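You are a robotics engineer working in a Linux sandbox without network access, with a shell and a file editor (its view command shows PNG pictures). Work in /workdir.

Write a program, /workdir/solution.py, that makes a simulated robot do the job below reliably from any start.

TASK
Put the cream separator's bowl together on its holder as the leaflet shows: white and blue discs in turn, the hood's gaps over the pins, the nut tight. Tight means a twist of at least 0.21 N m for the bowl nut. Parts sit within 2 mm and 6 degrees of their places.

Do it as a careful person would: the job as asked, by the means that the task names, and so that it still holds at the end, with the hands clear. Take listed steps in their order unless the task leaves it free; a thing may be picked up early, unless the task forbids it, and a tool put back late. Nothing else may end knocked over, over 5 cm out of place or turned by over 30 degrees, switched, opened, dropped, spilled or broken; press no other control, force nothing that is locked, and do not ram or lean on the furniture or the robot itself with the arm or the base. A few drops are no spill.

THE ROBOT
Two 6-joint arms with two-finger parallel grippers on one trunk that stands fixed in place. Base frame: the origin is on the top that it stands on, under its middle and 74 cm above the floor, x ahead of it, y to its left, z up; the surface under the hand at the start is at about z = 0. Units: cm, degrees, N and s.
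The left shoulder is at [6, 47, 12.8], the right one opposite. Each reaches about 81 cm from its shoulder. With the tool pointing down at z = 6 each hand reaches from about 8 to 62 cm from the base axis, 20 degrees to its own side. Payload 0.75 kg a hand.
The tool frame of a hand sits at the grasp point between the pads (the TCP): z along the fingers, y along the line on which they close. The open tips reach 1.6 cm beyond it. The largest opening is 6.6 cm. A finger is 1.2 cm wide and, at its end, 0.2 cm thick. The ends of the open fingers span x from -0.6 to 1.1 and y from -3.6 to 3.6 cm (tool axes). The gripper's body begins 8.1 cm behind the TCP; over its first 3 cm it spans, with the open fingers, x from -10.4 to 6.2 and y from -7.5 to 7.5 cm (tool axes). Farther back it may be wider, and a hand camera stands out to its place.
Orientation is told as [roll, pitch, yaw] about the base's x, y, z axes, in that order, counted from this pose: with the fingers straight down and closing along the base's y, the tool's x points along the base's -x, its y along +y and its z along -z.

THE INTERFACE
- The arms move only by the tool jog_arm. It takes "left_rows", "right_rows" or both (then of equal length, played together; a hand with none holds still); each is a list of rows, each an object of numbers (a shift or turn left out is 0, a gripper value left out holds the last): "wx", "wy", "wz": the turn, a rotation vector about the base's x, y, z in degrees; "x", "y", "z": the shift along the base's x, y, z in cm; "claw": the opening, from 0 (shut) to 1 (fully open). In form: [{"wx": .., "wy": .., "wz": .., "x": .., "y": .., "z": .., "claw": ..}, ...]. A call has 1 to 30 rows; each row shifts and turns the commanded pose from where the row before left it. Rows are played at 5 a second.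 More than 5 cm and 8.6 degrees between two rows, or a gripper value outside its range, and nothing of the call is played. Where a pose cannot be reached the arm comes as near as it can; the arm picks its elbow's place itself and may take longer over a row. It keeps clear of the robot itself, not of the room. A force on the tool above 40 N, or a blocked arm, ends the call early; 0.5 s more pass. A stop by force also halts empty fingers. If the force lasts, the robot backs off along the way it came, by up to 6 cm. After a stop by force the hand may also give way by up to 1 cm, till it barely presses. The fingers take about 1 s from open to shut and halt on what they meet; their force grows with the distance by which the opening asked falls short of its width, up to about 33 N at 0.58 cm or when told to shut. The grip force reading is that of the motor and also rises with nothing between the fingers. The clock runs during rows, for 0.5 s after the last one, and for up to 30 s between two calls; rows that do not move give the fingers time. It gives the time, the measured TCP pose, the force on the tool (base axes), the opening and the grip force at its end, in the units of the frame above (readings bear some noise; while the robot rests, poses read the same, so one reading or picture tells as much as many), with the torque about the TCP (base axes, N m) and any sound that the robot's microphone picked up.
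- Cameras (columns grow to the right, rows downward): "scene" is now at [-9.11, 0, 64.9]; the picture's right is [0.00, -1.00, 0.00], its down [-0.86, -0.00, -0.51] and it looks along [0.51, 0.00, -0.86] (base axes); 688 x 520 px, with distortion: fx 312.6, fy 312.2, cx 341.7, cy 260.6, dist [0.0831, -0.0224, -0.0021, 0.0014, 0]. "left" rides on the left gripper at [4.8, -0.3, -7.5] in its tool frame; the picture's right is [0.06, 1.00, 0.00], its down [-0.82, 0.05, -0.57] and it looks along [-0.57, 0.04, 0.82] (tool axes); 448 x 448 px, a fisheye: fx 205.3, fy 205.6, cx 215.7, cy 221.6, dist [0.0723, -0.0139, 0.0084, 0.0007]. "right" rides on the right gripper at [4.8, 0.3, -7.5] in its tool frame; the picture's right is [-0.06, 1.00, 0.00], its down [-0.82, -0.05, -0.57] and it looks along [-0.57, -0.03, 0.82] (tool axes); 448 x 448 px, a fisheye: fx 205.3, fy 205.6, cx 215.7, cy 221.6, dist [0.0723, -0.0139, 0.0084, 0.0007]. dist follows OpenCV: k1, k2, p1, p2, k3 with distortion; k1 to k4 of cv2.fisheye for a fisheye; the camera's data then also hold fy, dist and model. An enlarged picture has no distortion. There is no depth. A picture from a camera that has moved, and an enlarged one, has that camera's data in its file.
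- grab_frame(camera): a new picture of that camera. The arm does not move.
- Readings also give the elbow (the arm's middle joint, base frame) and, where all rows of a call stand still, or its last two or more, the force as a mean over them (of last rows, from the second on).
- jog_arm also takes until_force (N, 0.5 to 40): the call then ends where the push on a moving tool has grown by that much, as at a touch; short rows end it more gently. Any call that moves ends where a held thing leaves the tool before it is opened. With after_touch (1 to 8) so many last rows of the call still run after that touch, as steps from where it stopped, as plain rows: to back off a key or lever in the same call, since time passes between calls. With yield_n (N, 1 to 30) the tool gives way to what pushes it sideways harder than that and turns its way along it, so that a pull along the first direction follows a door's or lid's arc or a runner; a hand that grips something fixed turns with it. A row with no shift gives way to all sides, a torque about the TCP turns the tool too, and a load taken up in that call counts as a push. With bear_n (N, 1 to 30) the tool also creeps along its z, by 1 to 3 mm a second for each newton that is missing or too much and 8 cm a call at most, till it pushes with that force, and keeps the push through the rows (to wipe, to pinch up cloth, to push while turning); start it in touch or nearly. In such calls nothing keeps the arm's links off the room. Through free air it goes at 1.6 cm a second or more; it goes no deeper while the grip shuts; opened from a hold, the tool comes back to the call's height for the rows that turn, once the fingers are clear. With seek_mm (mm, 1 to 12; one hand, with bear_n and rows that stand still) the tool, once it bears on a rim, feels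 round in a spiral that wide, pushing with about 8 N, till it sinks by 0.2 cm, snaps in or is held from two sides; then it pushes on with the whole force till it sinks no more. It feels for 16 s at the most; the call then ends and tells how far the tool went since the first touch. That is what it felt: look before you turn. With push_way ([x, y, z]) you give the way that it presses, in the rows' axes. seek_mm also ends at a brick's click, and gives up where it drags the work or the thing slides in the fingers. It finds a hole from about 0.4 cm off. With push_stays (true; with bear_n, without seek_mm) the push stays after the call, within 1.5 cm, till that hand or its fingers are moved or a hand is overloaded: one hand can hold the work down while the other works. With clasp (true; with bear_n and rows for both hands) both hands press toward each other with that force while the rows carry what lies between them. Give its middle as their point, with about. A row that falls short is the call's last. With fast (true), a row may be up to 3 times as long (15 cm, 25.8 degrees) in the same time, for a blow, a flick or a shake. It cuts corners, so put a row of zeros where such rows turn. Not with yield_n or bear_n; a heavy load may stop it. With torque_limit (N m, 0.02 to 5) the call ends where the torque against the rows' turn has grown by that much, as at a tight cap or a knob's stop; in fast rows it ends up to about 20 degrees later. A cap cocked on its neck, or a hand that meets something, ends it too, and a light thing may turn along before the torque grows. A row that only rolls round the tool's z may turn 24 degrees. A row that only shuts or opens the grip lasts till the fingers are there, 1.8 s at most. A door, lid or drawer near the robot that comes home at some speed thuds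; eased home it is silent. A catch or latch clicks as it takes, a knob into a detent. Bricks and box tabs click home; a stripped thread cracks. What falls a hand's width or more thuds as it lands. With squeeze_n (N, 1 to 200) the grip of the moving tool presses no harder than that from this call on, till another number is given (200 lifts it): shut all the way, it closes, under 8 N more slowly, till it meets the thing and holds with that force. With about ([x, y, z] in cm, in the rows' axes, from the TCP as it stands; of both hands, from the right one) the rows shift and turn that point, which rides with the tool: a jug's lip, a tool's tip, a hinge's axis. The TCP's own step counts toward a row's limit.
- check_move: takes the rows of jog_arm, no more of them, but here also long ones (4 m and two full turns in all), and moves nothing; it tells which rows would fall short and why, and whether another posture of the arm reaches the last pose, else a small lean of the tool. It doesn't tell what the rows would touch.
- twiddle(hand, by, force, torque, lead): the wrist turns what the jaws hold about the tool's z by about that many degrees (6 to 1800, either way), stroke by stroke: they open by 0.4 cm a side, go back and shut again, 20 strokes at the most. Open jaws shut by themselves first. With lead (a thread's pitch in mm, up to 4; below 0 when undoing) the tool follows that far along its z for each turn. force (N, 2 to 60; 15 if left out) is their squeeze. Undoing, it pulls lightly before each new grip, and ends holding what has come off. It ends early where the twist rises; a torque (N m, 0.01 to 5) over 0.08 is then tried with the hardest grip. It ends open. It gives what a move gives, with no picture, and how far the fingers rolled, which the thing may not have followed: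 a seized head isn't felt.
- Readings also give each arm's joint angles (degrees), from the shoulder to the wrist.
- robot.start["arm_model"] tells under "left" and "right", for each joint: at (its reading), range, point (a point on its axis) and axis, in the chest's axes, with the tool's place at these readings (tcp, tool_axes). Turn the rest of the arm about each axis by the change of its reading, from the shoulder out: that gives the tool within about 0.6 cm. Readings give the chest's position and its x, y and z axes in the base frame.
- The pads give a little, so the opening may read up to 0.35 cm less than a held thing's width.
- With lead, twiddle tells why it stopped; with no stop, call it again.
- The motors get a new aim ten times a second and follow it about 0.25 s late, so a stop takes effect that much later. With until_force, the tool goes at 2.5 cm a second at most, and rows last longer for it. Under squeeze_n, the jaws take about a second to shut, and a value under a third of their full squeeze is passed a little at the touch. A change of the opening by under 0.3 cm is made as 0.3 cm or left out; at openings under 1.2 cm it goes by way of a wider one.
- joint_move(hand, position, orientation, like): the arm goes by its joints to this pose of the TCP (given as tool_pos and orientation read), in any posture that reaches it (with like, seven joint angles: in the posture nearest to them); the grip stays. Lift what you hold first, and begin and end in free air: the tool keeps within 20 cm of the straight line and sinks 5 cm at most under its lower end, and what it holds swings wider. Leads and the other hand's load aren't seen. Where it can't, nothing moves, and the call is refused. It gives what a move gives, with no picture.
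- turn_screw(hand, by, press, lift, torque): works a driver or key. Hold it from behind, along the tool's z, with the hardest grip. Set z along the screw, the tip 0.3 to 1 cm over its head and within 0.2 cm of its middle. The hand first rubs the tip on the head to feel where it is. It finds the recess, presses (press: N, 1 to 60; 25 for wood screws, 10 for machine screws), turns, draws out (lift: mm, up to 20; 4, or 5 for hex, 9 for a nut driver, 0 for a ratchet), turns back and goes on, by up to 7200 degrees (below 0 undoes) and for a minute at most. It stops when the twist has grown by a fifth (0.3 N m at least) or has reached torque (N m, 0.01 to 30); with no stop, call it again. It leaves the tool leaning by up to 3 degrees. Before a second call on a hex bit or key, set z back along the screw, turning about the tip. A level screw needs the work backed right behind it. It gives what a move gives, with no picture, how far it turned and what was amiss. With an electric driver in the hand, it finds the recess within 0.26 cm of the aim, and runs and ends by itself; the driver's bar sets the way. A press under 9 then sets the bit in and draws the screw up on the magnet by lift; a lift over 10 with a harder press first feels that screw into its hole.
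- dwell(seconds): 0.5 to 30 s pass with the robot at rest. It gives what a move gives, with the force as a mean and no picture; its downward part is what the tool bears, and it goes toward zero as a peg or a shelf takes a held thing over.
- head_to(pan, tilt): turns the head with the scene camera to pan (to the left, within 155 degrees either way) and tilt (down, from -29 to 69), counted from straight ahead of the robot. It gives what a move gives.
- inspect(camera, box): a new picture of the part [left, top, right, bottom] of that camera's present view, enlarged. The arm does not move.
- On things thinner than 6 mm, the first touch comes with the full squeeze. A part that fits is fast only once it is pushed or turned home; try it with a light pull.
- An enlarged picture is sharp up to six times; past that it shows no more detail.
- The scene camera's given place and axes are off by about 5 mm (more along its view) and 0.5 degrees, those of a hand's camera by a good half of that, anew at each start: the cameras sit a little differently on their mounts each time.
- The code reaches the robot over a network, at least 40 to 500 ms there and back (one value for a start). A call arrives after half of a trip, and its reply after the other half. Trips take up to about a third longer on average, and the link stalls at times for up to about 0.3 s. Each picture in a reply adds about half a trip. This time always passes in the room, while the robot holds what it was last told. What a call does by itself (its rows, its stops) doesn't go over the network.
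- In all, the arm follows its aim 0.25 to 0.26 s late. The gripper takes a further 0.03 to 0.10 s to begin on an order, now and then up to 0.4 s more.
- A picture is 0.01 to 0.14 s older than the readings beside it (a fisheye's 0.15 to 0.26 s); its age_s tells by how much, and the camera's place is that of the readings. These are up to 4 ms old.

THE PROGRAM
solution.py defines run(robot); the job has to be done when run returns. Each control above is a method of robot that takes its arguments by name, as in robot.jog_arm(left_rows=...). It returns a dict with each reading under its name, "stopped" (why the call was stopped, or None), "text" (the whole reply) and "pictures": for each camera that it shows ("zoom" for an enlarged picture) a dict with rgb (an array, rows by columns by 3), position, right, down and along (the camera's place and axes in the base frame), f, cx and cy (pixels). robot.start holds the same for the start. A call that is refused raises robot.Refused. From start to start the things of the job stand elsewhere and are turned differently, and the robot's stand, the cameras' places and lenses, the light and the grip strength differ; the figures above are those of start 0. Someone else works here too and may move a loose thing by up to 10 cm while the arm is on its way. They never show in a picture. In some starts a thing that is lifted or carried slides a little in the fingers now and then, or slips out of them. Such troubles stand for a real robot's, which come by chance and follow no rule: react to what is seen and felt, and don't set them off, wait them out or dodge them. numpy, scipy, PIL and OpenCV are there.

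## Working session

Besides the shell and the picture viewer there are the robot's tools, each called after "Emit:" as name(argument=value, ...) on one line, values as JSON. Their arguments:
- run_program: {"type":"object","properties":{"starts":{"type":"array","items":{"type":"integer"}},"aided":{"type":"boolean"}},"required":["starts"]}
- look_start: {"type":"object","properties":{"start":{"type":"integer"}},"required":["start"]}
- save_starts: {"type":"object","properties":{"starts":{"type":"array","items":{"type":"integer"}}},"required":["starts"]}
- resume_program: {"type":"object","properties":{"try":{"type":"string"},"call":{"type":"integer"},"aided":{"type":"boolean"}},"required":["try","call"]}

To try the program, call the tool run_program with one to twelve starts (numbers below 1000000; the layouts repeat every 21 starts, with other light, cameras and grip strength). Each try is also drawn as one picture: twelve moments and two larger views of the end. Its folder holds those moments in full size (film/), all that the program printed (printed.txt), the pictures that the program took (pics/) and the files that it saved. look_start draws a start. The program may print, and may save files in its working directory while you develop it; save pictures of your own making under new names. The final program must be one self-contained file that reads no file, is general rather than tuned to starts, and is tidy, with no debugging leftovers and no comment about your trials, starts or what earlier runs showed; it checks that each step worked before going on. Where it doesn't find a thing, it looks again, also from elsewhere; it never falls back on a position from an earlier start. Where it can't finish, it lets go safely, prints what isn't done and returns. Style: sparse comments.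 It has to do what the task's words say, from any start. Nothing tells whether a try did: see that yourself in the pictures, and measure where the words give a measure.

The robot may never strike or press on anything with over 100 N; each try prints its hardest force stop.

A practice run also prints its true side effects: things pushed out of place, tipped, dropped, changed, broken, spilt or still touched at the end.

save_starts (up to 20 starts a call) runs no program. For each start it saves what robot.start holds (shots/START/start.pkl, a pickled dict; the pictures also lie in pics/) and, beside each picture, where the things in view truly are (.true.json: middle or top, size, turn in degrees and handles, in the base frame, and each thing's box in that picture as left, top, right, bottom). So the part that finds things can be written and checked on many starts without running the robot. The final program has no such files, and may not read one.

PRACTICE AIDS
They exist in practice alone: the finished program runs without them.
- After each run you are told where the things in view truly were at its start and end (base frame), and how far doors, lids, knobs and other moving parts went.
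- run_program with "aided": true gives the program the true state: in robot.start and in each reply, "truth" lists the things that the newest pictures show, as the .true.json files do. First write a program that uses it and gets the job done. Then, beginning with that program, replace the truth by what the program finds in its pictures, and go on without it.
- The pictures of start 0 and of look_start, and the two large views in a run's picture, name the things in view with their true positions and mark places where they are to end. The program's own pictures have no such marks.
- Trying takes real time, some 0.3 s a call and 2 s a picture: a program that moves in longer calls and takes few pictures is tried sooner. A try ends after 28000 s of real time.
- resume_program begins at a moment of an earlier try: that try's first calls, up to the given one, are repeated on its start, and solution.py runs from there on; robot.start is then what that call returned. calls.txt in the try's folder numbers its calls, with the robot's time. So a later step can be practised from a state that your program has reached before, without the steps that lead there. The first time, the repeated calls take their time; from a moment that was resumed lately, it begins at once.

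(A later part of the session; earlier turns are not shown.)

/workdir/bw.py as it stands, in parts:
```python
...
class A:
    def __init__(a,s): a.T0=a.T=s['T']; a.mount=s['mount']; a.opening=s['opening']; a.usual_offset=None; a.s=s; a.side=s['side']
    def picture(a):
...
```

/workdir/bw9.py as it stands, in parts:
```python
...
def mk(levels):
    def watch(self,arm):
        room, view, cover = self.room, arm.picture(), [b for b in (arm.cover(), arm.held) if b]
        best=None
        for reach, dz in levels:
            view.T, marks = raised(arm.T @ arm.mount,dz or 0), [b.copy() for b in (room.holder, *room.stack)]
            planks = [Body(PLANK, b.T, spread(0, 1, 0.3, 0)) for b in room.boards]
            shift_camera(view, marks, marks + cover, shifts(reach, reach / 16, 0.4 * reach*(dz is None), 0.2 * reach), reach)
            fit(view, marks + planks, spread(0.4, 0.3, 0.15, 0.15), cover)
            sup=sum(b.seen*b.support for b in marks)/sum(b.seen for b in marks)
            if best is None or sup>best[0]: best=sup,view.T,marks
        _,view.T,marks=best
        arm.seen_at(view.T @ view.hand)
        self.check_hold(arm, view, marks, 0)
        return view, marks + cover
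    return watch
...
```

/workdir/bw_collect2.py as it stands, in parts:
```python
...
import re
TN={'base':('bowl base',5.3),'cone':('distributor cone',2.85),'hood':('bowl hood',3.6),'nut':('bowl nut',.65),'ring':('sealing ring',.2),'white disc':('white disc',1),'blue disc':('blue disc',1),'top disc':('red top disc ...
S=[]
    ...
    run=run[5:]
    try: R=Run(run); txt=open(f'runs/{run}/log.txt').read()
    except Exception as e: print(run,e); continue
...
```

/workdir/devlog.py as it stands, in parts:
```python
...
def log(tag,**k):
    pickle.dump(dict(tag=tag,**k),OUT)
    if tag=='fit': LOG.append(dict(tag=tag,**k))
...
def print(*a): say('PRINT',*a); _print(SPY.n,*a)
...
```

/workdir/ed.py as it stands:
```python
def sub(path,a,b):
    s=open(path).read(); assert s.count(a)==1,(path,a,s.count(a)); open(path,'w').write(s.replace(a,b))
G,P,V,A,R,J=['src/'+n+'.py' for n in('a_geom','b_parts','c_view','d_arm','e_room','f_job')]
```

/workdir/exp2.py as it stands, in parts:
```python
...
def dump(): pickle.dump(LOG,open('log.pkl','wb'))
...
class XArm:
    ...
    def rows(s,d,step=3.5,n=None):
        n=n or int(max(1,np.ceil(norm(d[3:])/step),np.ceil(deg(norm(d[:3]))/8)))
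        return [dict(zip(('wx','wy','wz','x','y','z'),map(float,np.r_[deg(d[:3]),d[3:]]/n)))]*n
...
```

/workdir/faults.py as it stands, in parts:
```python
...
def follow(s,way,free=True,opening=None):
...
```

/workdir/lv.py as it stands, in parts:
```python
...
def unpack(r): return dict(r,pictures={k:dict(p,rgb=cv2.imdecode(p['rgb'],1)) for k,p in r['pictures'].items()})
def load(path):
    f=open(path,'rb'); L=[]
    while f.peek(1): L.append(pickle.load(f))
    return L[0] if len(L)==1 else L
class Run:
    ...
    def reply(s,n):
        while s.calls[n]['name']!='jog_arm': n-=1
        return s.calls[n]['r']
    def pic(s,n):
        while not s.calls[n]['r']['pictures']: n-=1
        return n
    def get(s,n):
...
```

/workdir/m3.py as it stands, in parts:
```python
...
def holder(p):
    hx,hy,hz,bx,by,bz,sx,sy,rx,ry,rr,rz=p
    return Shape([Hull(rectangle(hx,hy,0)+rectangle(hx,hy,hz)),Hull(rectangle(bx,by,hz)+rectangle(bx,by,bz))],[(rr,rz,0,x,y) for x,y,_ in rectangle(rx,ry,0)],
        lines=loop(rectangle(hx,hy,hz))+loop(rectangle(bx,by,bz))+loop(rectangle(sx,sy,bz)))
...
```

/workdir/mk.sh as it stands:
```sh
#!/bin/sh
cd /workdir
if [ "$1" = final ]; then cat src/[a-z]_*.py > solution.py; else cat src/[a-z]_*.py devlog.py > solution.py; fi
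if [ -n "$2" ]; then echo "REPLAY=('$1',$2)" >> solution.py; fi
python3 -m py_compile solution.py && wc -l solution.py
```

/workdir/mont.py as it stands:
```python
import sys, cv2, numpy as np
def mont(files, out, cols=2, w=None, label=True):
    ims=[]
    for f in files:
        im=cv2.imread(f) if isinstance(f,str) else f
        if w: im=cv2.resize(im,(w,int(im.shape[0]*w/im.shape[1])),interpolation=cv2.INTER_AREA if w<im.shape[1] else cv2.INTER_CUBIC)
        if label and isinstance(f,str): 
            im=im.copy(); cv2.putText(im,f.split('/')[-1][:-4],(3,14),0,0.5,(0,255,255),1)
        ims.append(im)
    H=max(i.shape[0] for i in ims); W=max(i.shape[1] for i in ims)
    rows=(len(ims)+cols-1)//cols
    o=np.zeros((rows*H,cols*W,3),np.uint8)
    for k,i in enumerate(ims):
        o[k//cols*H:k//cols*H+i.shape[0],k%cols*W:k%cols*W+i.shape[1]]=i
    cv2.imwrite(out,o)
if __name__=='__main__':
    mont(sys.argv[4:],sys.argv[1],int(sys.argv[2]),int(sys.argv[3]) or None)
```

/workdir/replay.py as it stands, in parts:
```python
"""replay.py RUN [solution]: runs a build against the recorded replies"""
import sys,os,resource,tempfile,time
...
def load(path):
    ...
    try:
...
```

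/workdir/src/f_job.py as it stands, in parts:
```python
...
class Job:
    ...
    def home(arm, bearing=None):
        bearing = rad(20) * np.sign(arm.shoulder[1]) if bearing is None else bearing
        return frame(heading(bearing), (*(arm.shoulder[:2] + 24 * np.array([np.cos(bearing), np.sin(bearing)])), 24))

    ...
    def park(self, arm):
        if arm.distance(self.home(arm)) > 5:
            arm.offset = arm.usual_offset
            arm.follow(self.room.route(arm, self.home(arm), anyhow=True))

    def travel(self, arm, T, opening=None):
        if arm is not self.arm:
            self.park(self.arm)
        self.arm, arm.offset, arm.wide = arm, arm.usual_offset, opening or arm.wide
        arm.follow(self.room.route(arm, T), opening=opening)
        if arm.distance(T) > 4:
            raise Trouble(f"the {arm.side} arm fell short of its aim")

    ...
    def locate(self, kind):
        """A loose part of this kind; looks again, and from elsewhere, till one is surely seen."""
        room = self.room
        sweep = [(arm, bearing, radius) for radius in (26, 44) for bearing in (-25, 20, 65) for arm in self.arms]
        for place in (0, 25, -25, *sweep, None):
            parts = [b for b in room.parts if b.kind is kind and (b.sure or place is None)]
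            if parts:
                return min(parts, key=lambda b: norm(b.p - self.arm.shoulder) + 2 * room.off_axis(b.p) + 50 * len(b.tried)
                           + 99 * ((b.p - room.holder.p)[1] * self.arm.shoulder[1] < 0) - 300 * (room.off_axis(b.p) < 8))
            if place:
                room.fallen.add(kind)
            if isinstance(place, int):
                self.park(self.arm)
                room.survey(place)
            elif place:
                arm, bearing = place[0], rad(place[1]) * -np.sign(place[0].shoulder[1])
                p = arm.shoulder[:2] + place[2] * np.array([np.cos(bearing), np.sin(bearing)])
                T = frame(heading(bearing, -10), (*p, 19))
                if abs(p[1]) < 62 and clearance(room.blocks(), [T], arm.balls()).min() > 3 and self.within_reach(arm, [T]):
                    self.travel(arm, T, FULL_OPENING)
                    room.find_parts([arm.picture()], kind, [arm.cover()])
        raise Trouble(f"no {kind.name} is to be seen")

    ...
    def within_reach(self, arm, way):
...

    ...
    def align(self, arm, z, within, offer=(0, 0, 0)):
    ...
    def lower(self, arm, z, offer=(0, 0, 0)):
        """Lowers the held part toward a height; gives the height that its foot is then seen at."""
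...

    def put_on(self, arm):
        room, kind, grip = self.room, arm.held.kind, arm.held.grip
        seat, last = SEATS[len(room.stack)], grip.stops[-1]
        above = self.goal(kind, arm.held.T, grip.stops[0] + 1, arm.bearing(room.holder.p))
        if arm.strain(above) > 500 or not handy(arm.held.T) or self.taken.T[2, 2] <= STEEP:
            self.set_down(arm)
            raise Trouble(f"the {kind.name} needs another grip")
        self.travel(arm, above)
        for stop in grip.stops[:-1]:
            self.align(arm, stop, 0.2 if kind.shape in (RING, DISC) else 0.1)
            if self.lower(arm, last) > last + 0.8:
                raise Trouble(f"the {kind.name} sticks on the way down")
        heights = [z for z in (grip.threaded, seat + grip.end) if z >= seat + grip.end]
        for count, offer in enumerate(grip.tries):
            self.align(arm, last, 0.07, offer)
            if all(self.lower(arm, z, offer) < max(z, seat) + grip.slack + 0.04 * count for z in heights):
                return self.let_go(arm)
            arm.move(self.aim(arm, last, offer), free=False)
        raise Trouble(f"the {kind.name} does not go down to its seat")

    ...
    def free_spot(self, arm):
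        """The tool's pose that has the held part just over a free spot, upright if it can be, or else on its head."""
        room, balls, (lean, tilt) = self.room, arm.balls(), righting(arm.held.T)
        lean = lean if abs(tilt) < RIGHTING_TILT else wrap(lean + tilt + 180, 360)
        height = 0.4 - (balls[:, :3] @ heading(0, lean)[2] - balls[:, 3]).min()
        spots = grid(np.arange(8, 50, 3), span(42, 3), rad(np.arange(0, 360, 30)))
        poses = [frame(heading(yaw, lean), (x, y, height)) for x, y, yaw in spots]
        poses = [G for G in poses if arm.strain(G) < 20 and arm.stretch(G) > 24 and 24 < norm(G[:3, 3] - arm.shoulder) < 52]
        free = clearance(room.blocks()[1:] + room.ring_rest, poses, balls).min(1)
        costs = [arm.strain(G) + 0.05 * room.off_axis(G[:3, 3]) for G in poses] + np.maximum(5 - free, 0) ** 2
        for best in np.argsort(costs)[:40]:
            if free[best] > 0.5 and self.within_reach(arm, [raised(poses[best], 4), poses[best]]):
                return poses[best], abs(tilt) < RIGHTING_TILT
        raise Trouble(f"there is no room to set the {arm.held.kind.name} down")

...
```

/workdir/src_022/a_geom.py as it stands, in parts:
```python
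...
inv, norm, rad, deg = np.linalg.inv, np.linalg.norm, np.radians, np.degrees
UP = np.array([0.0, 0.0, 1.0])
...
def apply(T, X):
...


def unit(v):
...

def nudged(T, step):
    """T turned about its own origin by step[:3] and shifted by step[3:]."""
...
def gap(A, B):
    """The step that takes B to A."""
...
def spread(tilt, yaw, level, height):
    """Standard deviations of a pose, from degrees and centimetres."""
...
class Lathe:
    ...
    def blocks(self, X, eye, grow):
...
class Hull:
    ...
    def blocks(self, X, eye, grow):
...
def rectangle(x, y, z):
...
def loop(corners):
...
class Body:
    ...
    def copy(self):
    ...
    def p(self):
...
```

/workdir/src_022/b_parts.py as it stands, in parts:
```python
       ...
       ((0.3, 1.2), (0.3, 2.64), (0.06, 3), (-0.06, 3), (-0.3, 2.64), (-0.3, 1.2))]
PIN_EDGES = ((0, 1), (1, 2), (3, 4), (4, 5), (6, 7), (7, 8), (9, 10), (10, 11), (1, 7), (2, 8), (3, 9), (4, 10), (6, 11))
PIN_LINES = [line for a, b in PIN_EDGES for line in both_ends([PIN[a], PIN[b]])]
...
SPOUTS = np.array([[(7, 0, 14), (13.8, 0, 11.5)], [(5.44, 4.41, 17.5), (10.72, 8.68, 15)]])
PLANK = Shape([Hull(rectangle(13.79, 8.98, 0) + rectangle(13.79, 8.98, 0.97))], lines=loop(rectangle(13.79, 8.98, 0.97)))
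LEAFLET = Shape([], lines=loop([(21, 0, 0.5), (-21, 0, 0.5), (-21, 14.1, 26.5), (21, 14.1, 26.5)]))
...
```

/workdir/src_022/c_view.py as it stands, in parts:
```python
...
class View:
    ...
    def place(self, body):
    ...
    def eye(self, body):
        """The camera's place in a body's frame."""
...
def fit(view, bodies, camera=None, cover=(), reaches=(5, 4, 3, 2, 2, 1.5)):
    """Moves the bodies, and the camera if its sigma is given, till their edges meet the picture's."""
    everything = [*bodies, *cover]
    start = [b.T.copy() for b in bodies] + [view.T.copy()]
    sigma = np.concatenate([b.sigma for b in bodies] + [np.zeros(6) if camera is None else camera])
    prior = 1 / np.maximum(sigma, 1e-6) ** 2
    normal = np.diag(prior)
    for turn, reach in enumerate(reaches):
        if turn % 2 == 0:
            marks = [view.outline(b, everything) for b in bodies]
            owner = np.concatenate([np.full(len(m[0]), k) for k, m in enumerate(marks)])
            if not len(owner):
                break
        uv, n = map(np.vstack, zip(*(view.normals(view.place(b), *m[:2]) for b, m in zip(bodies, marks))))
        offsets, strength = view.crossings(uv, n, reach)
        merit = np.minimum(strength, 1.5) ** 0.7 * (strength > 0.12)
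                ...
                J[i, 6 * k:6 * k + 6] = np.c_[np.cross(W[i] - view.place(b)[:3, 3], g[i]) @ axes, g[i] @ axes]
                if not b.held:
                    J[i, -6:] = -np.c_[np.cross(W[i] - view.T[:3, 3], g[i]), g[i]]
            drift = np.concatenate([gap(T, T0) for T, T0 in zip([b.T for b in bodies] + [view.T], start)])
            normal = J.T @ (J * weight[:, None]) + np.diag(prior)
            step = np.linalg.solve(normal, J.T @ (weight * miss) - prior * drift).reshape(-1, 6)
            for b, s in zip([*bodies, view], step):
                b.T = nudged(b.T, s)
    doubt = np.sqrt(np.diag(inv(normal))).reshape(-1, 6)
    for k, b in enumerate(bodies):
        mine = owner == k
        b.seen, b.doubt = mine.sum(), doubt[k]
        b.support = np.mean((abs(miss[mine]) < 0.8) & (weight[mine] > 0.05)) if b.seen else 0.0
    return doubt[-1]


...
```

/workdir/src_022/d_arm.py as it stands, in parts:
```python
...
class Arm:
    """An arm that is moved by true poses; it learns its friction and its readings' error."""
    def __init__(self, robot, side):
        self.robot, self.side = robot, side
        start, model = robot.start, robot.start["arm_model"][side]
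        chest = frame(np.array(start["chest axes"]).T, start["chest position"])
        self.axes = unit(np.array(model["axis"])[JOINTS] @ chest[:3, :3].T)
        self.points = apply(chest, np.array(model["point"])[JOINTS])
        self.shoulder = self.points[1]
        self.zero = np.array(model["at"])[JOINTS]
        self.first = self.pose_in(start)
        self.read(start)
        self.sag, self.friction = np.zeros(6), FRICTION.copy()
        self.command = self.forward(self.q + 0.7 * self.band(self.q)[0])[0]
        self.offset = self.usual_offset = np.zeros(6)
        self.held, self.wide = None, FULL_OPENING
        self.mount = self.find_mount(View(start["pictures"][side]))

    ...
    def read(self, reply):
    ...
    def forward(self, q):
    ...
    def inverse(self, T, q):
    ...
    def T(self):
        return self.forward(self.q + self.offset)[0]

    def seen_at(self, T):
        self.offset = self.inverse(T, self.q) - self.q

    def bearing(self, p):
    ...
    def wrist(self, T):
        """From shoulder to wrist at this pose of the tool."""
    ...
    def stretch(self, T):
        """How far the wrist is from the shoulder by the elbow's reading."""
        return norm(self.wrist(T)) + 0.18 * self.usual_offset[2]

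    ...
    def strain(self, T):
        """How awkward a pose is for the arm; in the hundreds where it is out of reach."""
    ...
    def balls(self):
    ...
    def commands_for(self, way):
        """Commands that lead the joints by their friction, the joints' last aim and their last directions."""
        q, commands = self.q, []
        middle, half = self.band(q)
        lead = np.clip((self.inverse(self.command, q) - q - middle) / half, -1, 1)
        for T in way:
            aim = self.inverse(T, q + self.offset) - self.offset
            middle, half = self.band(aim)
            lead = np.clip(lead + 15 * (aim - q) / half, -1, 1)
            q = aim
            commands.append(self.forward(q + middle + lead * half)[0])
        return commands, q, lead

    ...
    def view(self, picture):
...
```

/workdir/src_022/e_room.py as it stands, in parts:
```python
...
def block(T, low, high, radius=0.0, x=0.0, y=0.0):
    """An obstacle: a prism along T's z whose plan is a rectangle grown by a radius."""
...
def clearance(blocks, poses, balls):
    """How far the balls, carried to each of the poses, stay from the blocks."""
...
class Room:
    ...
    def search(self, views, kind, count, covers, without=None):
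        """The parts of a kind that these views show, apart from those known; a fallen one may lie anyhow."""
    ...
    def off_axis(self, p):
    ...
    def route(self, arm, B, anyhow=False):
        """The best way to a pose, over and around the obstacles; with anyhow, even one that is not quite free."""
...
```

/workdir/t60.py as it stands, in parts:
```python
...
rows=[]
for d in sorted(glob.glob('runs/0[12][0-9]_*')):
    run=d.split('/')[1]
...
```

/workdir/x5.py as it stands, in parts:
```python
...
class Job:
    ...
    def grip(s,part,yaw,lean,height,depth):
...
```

```bash
cd /workdir && cat > t63.py <<'EOF'
from lv import *
import re
D=[]
for run in sorted(glob.glob('runs/0[12][0-9]_*')):
    run=run[5:]
    if run[:3] not in ('019','020','021','022') or not os.path.exists(f'runs/{run}/log.txt'): continue
    try: R=Run(run); txt=open(f'runs/{run}/log.txt').read()
    except Exception as e: print(run,e); continue
    class Rb: start=unpack(R.L[0]['r'])
    arms={s:Arm(Rb,s) for s in ('left','right')}
    for side,a in arms.items():
        m=re.findall(rf'(\d+) \d+s calibrated {side} \[([^\]]*)\]',txt); n=int(m[-1][0]); a.read(R.reply(n)); f=R.fits[R.pic(n)][-1]; cal=(a.q.copy(),f['cam']@f['hand']); H=f['bodies'][0][1]
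        W=[];G=[]; base=None
        for l in txt.split('\n'):
            m=re.search(r'^\d+ \d+s watch#(\d+) seen \d+ sup ([\d.]+)',l)
            if m and R.calls[int(m.group(1))]['k']['camera']==side and float(m.group(2))>.6:
                n=int(m.group(1)); a.read(R.reply(n)); f=R.fits[n][-1]; W.append((a.q.copy(),f['cam']@f['hand']))
            if m and base is None:
                b=[t for t in R.calls[int(m.group(1))]['r'].get('truth') or [] if t['name']=='bowl base' and abs(t['centre'][2]-6.7)<.06]
                if b: base=np.array(b[0]['centre'])
            m=re.search(r'^(\d+) \d+s sight 2.5 .* L([\d.]+) .* true \[(.*?)\] err \[(.*?)\]',l)
            if m and float(m.group(2))>.6:
                n=R.pic(int(m.group(1)))
                if R.calls[n]['k']['camera']==side:
                    a.read(R.reply(n)); G.append((a.q.copy(),np.array(m.group(3).split(','),float),np.array(m.group(4).split(),float)))
        if base is not None:
            a.robot=None; a.reply=None
            D.append(dict(run=run,side=side,arm={k:getattr(a,k) for k in('axes','points','zero','first','shoulder')},cal=cal,W=W,G=G,shift=np.r_[(H[:3,3]-base)[:2],0]))
pickle.dump(D,open('cal.pkl','wb')); print(len(D))
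EOF
export OMP_NUM_THREADS=1; python3 t63.py; cat > t64.py <<'EOF'
from dev import *
D=pickle.load(open('cal.pkl','rb'))
def mkarm(d):
    a=Arm.__new__(Arm); a.__dict__.update(d['arm']); return a
def reg(a,q,T,sj,sp,sr):
    o=np.zeros(6); w=1/np.r_[[rad(sr)]*3,[sp]*3]
    for _ in range(12):
        F,J=a.forward(q+o); J=J*w[:,None]
        o=o+np.linalg.solve(J.T@J+np.eye(6)/sj**2,J.T@(w*gap(T,F))-o/sj**2)
    return o
for name,args in (('exact',None),('2,.3,.3',(2,.3,.3)),('2,.15,.2',(2,.15,.2)),('1,.3,.2',(1,.3,.2)),('1,.15,.1',(1,.15,.1))):
    EW=[];EG=[];rows=[]
    for d in D:
        a=mkarm(d); q,T=d['cal']; o0=a.inverse(T,q)-q; o=o0 if args is None else reg(a,q,T,*args)
        ew=[norm(gap(Tw,a.forward(qw+o)[0])[3:]) for qw,Tw in d['W']]
        eg=[norm(apply(a.forward(qg+o)[0]@inv(a.forward(qg+o0)[0]),p+e)-p-d['shift']) for qg,p,e in d['G']]
        EW+=ew; EG+=eg; rows.append((d['run'],d['side'],norm(a.wrist(T)),o,max(ew,default=0),max(eg,default=0)))
    print(name,'watch',np.percentile(EW,[50,90,99,100]),'sight',np.percentile(EG,[50,90,99,100]))
    for r in rows:
        if r[2]>55.5 and name in('exact','2,.3,.3'): print('   ',r[0],r[1],round(r[2],1),r[3],round(r[4],2),round(r[5],2))
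EOF
python3 t64.py
```

```text
64
exact watch [0.13 0.33 0.55 2.08] sight [ 0.52  1.47  4.15 50.68]
    019_start37 left 55.8 [-1.73 -2.13  3.48  6.47 -4.24  0.02] 0.31 1.41
    020_start64 left 55.9 [ 0.24 -0.44  0.96  0.27 -1.17  0.81] 0.14 0.49
    021_start76 left 57.8 [ 0.25  2.06 -4.2   1.    0.46  0.9 ] 0.34 1.99
    022_start100 left 58.0 [-1.09 -6.37 10.93  6.43 -7.27  0.53] 2.08 4.61
    022_start74 left 55.9 [ 0.53 -0.81  1.68 -0.24 -3.43 -0.62] 0.24 0.93
2,.3,.3 watch [0.21 0.43 0.72 1.03] sight [ 0.46  1.14  3.2  50.64]
    019_start37 left 55.8 [-1.58 -1.08  1.22  6.14 -2.87  0.4 ] 0.54 0.53
    020_start64 left 55.9 [ 0.21 -0.17  0.39  0.29 -0.81  0.76] 0.2 0.37
    021_start76 left 57.8 [ 0.24  0.99 -2.11  1.   -0.65  0.85] 0.46 1.28
    022_start100 left 58.0 [-1.   -2.26  2.65  6.21 -2.74  1.08] 1.03 1.21
    022_start74 left 55.9 [ 0.53 -0.23  0.4  -0.24 -2.6  -0.61] 0.35 0.79
2,.15,.2 watch [0.15 0.33 0.56 0.85] sight [ 0.5   1.26  3.23 50.67]
1,.3,.2 watch [0.39 0.84 1.34 1.62] sight [ 0.54  1.22  3.19 50.54]
1,.15,.1 watch [0.22 0.45 0.74 1.06] sight [ 0.46  1.15  3.2  50.65]
```

```bash
cd /workdir && cat > t65.py <<'EOF'
from dev import *
exec(open('t64.py').read().split('for name,args')[0])
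E=[]
for d in D:
    a=mkarm(d); q,T=d['cal']; o=reg(a,q,T,2,.2,.25)
    for (q0,T0),(q1,T1) in zip(d['W'],d['W'][1:]):
        g=gap(T1,T0)
        if g[5]<-2 and norm(g[3:5])<.8 and norm(g[:3])<.05:
            ea=gap(T1,a.forward(q1+a.inverse(T0,q0)-q0)[0]); eb=gap(T1,nudged(a.forward(q1+o)[0],gap(T0,a.forward(q0+o)[0])))
            w=unit((T0[:3,3]-a.shoulder)*(1,1,0)); M=np.array([w,np.cross(UP,w),UP])
            E.append(np.r_[norm(a.wrist(T0)),M@ea[3:],M@eb[3:]])
E=np.array(E)
for lo,hi in((0,40),(40,50),(50,55),(55,70)):
    m=(E[:,0]>lo)&(E[:,0]<=hi); print(lo,hi,m.sum(),E[m,1:].mean(0).round(2),E[m,1:].std(0).round(3))
EOF
python3 t65.py
```

```text
0 40 48 [ 0.03 -0.07  0.01  0.02 -0.06  0.01] [0.04 0.07 0.06 0.05 0.07 0.06]
40 50 131 [ 0.03 -0.01  0.02  0.03 -0.01  0.02] [0.07 0.08 0.08 0.07 0.08 0.08]
50 55 114 [0.05 0.03 0.02 0.04 0.03 0.03] [0.09 0.06 0.08 0.07 0.05 0.08]
55 70 10 [0.05 0.03 0.04 0.01 0.03 0.05] [0.06 0.05 0.03 0.03 0.05 0.03]
```

```bash
cd /workdir && cat > e3.py <<'EOF'
from ed import *
sub(A,"self.offset = self.usual_offset = np.zeros(6)","self.offset, self.error = np.zeros(6), np.zeros(6)")
sub(A,'''        return self.forward(self.q + self.offset)[0]

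    def seen_at(self, T):
        self.offset = self.inverse(T, self.q) - self.q
''','''        return nudged(self.forward(self.q + self.offset)[0], self.error)

    def learn_offsets(self, T):
        """Finds small offsets of the joints' readings that about account for the tool's being seen at T."""
        weight = 1 / spread(0.25, 0.25, 0.2, 0.2)
        for _ in range(12):
            F, J = self.forward(self.q + self.offset)
            J = J * weight[:, None]
            self.offset += np.linalg.solve(J.T @ J + np.eye(6) / 4, J.T @ (weight * gap(T, F)) - self.offset / 4)

    def seen_at(self, T):
        """Notes the error that the offsets leave at this place."""
        self.error = gap(T, self.forward(self.q + self.offset)[0])

    def forget_error(self):
        self.error = np.zeros(6)
''')
sub(A,"0.18 * self.usual_offset[2]","0.18 * self.offset[2]")
sub(A,"aim = self.inverse(T, q + self.offset) - self.offset","aim = self.inverse(nudged(T, -self.error), q + self.offset) - self.offset")
sub(J,'''            arm.offset = arm.usual_offset
            arm.follow(self.room.route(arm, self.home''','''            arm.forget_error()
            arm.follow(self.room.route(arm, self.home''')
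sub(J,'''        self.arm, arm.offset, arm.wide = arm, arm.usual_offset, opening or arm.wide
''','''        self.arm, arm.wide = arm, opening or arm.wide
        arm.forget_error()
''')
sub(J,'''                arm.seen_at(view.T @ view.hand)
                arm.usual_offset = arm.offset
''','''                arm.learn_offsets(view.T @ view.hand)
''')
sub(J,'''        arm.offset = arm.usual_offset
        room, view, cover''','''        arm.forget_error()
        room, view, cover''')
sub(J,'''        for count, offer in enumerate(grip.tries):
            self.align(arm, last, 0.07, offer)
            if all(self.lower(arm, z, offer) < max(z, seat) + grip.slack + 0.04 * count for z in heights):
''','''        for offer, slack in zip(grip.tries, grip.slack + np.linspace(0, 0.28, len(grip.tries))):
            self.align(arm, last, 0.07, offer)
            if all(self.lower(arm, z, offer) < max(z, seat) + slack for z in heights):
''')
EOF
python3 e3.py; sed -i 's/usual_offset/offset/g' devlog.py; sed -i 's/a.usual_offset=None;/a.forget_error=lambda:None;/' bw.py; grep -n "usual_offset" src/*.py fake.py faults.py replay.py; cat fake.py | head -90
```

```text
"""kinematic stand-in, to exercise the control flow"""
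import sys,random,time,traceback
import lv,dev,lay
from dev import *
n=int(sys.argv[1]); noise=float(sys.argv[2]); random.seed(int(sys.argv[3]) if len(sys.argv)>3 else 0)
L=pickle.load(open(f'runs/011_start{n}/log.pkl','rb')); R14=lv.Run('014_start0')
hand=lv.unpack(R14.calls[R14.pic(400)]['r'])['pictures']; hand=list(hand.values())[0]; zoom=lv.unpack(R14.calls[409]['r'])['pictures']['zoom']
rooms=pickle.load(open('rooms.pkl','rb'))
class Fake:
    Refused=KeyError
    def __init__(s):
        s.start=L[0]['r']; s.r=dict(s.start,stopped=None,text=''); s.K={k:Arm(s,k) for k in('left','right')}; s.cmd={k:a.command for k,a in s.K.items()}; s.n=0; s.rows=0; s.turned=0
    def jog_arm(s,left_rows=None,right_rows=None,**o):
        k='left' if left_rows else 'right'; rows=left_rows or right_rows; a=s.K[k]; s.n+=1; assert len(rows)<=30; s.rows+=len(rows); s.r=dict(s.r,stopped=None)
        for r in rows:
            st=np.array([r.get(x,0) for x in('wx','wy','wz','x','y','z')]); assert norm(st[:3])<=8.6 and norm(st[3:])<=5,st
            s.cmd[k]=nudged(s.cmd[k],np.r_[rad(st[:3]),st[3:]]); q=a.inverse(s.cmd[k],a.q); m,h=a.band(a.q); a.q=np.clip(a.q,q-m-h,q-m+h)
            if 'claw' in r:
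                s.r[k+'_opening']=r['claw']*6.6
                if 'squeeze_n' in o: s.r[k+'_opening']=WIDTH[0]
            if 'torque_limit' in o: s.turned+=norm(st[:3])
        if (a.q<RANGE[k][:,0]).any() or (a.q>RANGE[k][:,1]).any(): print('   LIMIT',k,a.q)
        if 'torque_limit' in o and s.turned>2000: s.r['stopped']='torque'
        s.r[k+'_wrist_torque']=[0,0,.1 if s.turned<2000 else .7]
        T=a.forward(a.q)[0]; s.r[k+'_tool_pos']=T[:3,3]; s.r[k+'_orientation']=Rotation.from_matrix(T[:3,:3]@DOWN).as_euler('xyz',degrees=True)
        q=np.zeros(7); q[JOINTS]=a.q; s.r[k+'_joint angles']=q
        if random.random()<noise*.05: s.r['stopped']='noise'; s.cmd[k]=T
        if s.r['stopped']: s.cmd[k]=T
        return s.r
    def check_move(s,**k): assert len(list(k.values())[0])<=30; return dict(text='would fall short' if random.random()<noise else '')
    def grab_frame(s,camera): return dict(pictures={camera:hand})
    def inspect(s,camera,box): return dict(pictures={'zoom':zoom})
    def head_to(s,**k): pass
WIDTH=[0]; RANGE={k:np.array(L[0]['r']['arm_model'][k]['range'])[JOINTS] for k in('left','right')}
def ffit(view,bodies,*a,**k):
    for b in bodies:
        b.support,b.seen=(0.9 if random.random()>noise*.3 else 0),100
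        if b.kind: WIDTH[0]=GRIPS[b.kind.name].width if b.kind.name in GRIPS else 0
        if b.kind and b.kind.name=='nut' and F.turned>2000: b.T[2,3]=10.8
dev.fit=ffit; dev.shift_ring=dev.shift_body=dev.shift_camera=dev.turn_body=lambda *a,**k:None
dev.likeness=lambda *a: .9 if random.random()>noise else .1
def ffind(views,kind,level=0,tilts=0,count=1,known=(),covers=()):
    out=[]
    for k,T,sure in rooms[n]['parts']:
        if k==kind.name and all(norm(T[:2,3]-b.p[:2])>2 for b in known) and random.random()>noise: b=Body(kind.shape,T.copy(),kind=kind); b.support=.9; out.append(b)
    if kind is HOLDER_KIND: b=Body(HOLDER,rooms[n]['holder'],kind=kind); b.support=.9; out=[b]
    return out[:count]
dev.find=ffind
Room.find_machine=lambda s,w: Body(MACHINE,rooms[n]['machine']); Room.find_leaflet=lambda s,w: Body(LEAFLET,rooms[n]['leaflet'])
Room.enlarged=lambda s,w,p:w
_cg=Job.choose_grip
def cg(s,part,habit):
    r=_cg(s,part,habit); G=s.grip_for(part).pose(part.T,*r[1:])
    if not habit and 'disc' not in part.kind.name and not noise: print('  ',part.kind.name,part.p[:2],r[0].side,'twist %.0f lean %d bend %.0f roll %.0f'%(deg(r[0].twist(G)),r[2],*r[0].wrist_angles(G)),r[0].inverse(G,r[0].inverse(r[0].arc(r[0].T,G)[len(r[0].arc(r[0].T,G))//2],r[0].q)).round())
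    return r
Job.choose_grip=cg
F=Fake(); t0=time.time(); dev.run(F); print(n,'calls',F.n,'rows',F.rows,'cpu %.0f'%(time.time()-t0))
```

```bash
cd /workdir && ./mk.sh final && python3 - <<'EOF'
import re,ast
s=open('solution.py').read()
t=ast.parse(s)
names=[n.name for n in ast.walk(t) if isinstance(n,(ast.FunctionDef,ast.ClassDef))]+[x.id for n in t.body if isinstance(n,ast.Assign) for a in n.targets for x in ast.walk(a) if isinstance(x,ast.Name)]
for n in names:
    if len(re.findall(r'\b'+n+r'\b',s))<2: print('unused',n)
attrs={x.attr for x in ast.walk(t) if isinstance(x,ast.Attribute) and isinstance(x.ctx,ast.Store)}
for a in attrs:
    if not any(isinstance(x,ast.Attribute) and isinstance(x.ctx,ast.Load) and x.attr==a for x in ast.walk(t)): print('attr never read',a)
for i,l in enumerate(s.split('\n'),1):
    if len(l)>120: print(i,len(l),l.strip()[:90])
EOF
export OMP_NUM_THREADS=1; timeout 500 python3 fake.py 9 0 | tail -8
```

```text
1871 solution.py
unused run
attr never read doubt
235 121 PIN_EDGES = ((0, 1), (1, 2), (3, 4), (4, 5), (6, 7), (7, 8), (9, 10), (10, 11), (1, 7), (2
261 125 (9.45, 25), (11.55, 33.3)], [(8.7, 1.2, 1.2), (7.15, 18.7), (9.45, 25), (11.55, 33.3), (10
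263 121 PLANK = Shape([Hull(rectangle(13.79, 8.98, 0) + rectangle(13.79, 8.98, 0.97))], lines=loop
306 140 Kind("base", BASE, "steel", [(3.4, 1.8), (2, 2.1), (0.7, 4)], [(1.1, 0), (3.9, 1.2), (4.1,
312 123 Kind("hood", HOOD, "steel", [(3.56, 2), (2.7, 4.8), (1.3, 7.2)], [(4, 0), (3.56, 3.8), (1.
1176 122 out += [block(T @ frame(rot([-0.497, 0, 0])), 0, 31, 1.2, 21), block(T @ frame(p=(0, 11, 0
1446 122 return min(parts, key=lambda b: norm(b.p - self.arm.shoulder) + 2 * room.off_axis(b.p) + 5
1447 121 + 99 * ((b.p - room.holder.p)[1] * self.arm.shoulder[1] < 0) - 300 * (room.off_axis(b.p) <
1457 123 if abs(p[1]) < 62 and clearance(room.blocks(), [T], arm.balls()).min() > 3 and self.within
1642 124 poses = [G for G in poses if arm.strain(G) < 20 and arm.stretch(G) > 24 and 24 < norm(G[:3
   base [25.93 44.01] left twist 9 lean 25 bend 38 roll 23 [ 15. -39. 160. -11.  36.  23.]
   ring [ 29.85 -55.19] right twist -1 lean 0 bend 48 roll 0 [-19.  -4. 138.   1.  47.   0.]
   cone [43.16 13.92] left twist 12 lean 30 bend 28 roll 26 [ 44.  19. 106. -15.  27.  26.]
   hood [ 32.25 -11.96] right twist -33 lean 20 bend 47 roll 49 [ 59.  11. 108. -17.  47.  50.]
   nut [ 10.29 -60.12] right twist 14 lean 0 bend 49 roll 14 [-72. -27. 160.  -0.  47. -14.]
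9 calls 280 rows 2603 cpu 22
```

```bash
cd /workdir && grep -n "= fit(\|return fit(" src/*.py; cat > e4.py <<'EOF'
from ed import *
sub(V,'''    normal = np.diag(prior)
    for turn''','''    for turn''')
sub(V,'''    doubt = np.sqrt(np.diag(inv(normal))).reshape(-1, 6)
''','')
sub(V,'''        b.seen, b.doubt = mine.sum(), doubt[k]
''','''        b.seen = mine.sum()
''')
sub(V,'''    return doubt[-1]
''','')
sub(P,'''PIN_EDGES = ((0, 1), (1, 2), (3, 4), (4, 5), (6, 7), (7, 8), (9, 10), (10, 11), (1, 7), (2, 8), (3, 9), (4, 10), (6, 11))''',
'''PIN_EDGES = ((0, 1), (1, 2), (3, 4), (4, 5), (6, 7), (7, 8), (9, 10), (10, 11),
             (1, 7), (2, 8), (3, 9), (4, 10), (6, 11))''')
sub(P,'''                  (9.45, 25), (11.55, 33.3)], [(8.7, 1.2, 1.2),''','''                  (9.45, 25), (11.55, 33.3)],
                 [(8.7, 1.2, 1.2),''')
sub(P,'''rectangle(13.79, 8.98, 0.97))], lines=loop(''','''rectangle(13.79, 8.98, 0.97))],
              lines=loop(''')
sub(P,'''(0.7, 4)], [(1.1, 0),''','''(0.7, 4)],
         [(1.1, 0),''')
sub(P,'''(1.3, 7.2)], [(4, 0),''','''(1.3, 7.2)],
         [(4, 0),''')
sub(R,'''0, 31, 1.2, 21), block(T @''','''0, 31, 1.2, 21),
                    block(T @''')
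sub(J,'''        for place in (0, 25, -25, *sweep, None):
''','''
        def effort(part):
            off, across = room.off_axis(part.p), (part.p - room.holder.p)[1] * self.arm.shoulder[1] < 0
            return norm(part.p - self.arm.shoulder) + 2 * off + 50 * len(part.tried) + 99 * across - 300 * (off < 8)
        for place in (0, 25, -25, *sweep, None):
''')
sub(J,'''                return min(parts, key=lambda b: norm(b.p - self.arm.shoulder) + 2 * room.off_axis(b.p) + 50 * len(b.tried)
                           + 99 * ((b.p - room.holder.p)[1] * self.arm.shoulder[1] < 0) - 300 * (room.off_axis(b.p) < 8))
''','''                return min(parts, key=effort)
''')
sub(J,'''                if abs(p[1]) < 62 and clearance(room.blocks(), [T], arm.balls()).min() > 3 and self.within_reach(arm, [T]):
''','''                free = abs(p[1]) < 62 and clearance(room.blocks(), [T], arm.balls()).min() > 3
                if free and self.within_reach(arm, [T]):
''')
sub(J,'''        poses = [G for G in poses if arm.strain(G) < 20 and arm.stretch(G) > 24 and 24 < norm(G[:3, 3] - arm.shoulder) < 52]
''','''        poses = [G for G in poses
                 if 24 < norm(G[:3, 3] - arm.shoulder) < 52 and arm.stretch(G) > 24 and arm.strain(G) < 20]
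''')
EOF
python3 e4.py && ./mk.sh && export OMP_NUM_THREADS=1 && timeout 500 python3 fake.py 11 0.1 3 | tail -8; rm -rf src_025; cp -r src src_025
```

```text
1981 solution.py
Setback: the base does not show in the fingers
Setback: the base is not in its seat
Setback: the blue disc does not show in the fingers
Setback: the top disc does not show in the fingers
11 calls 329 rows 3048 cpu 27
```

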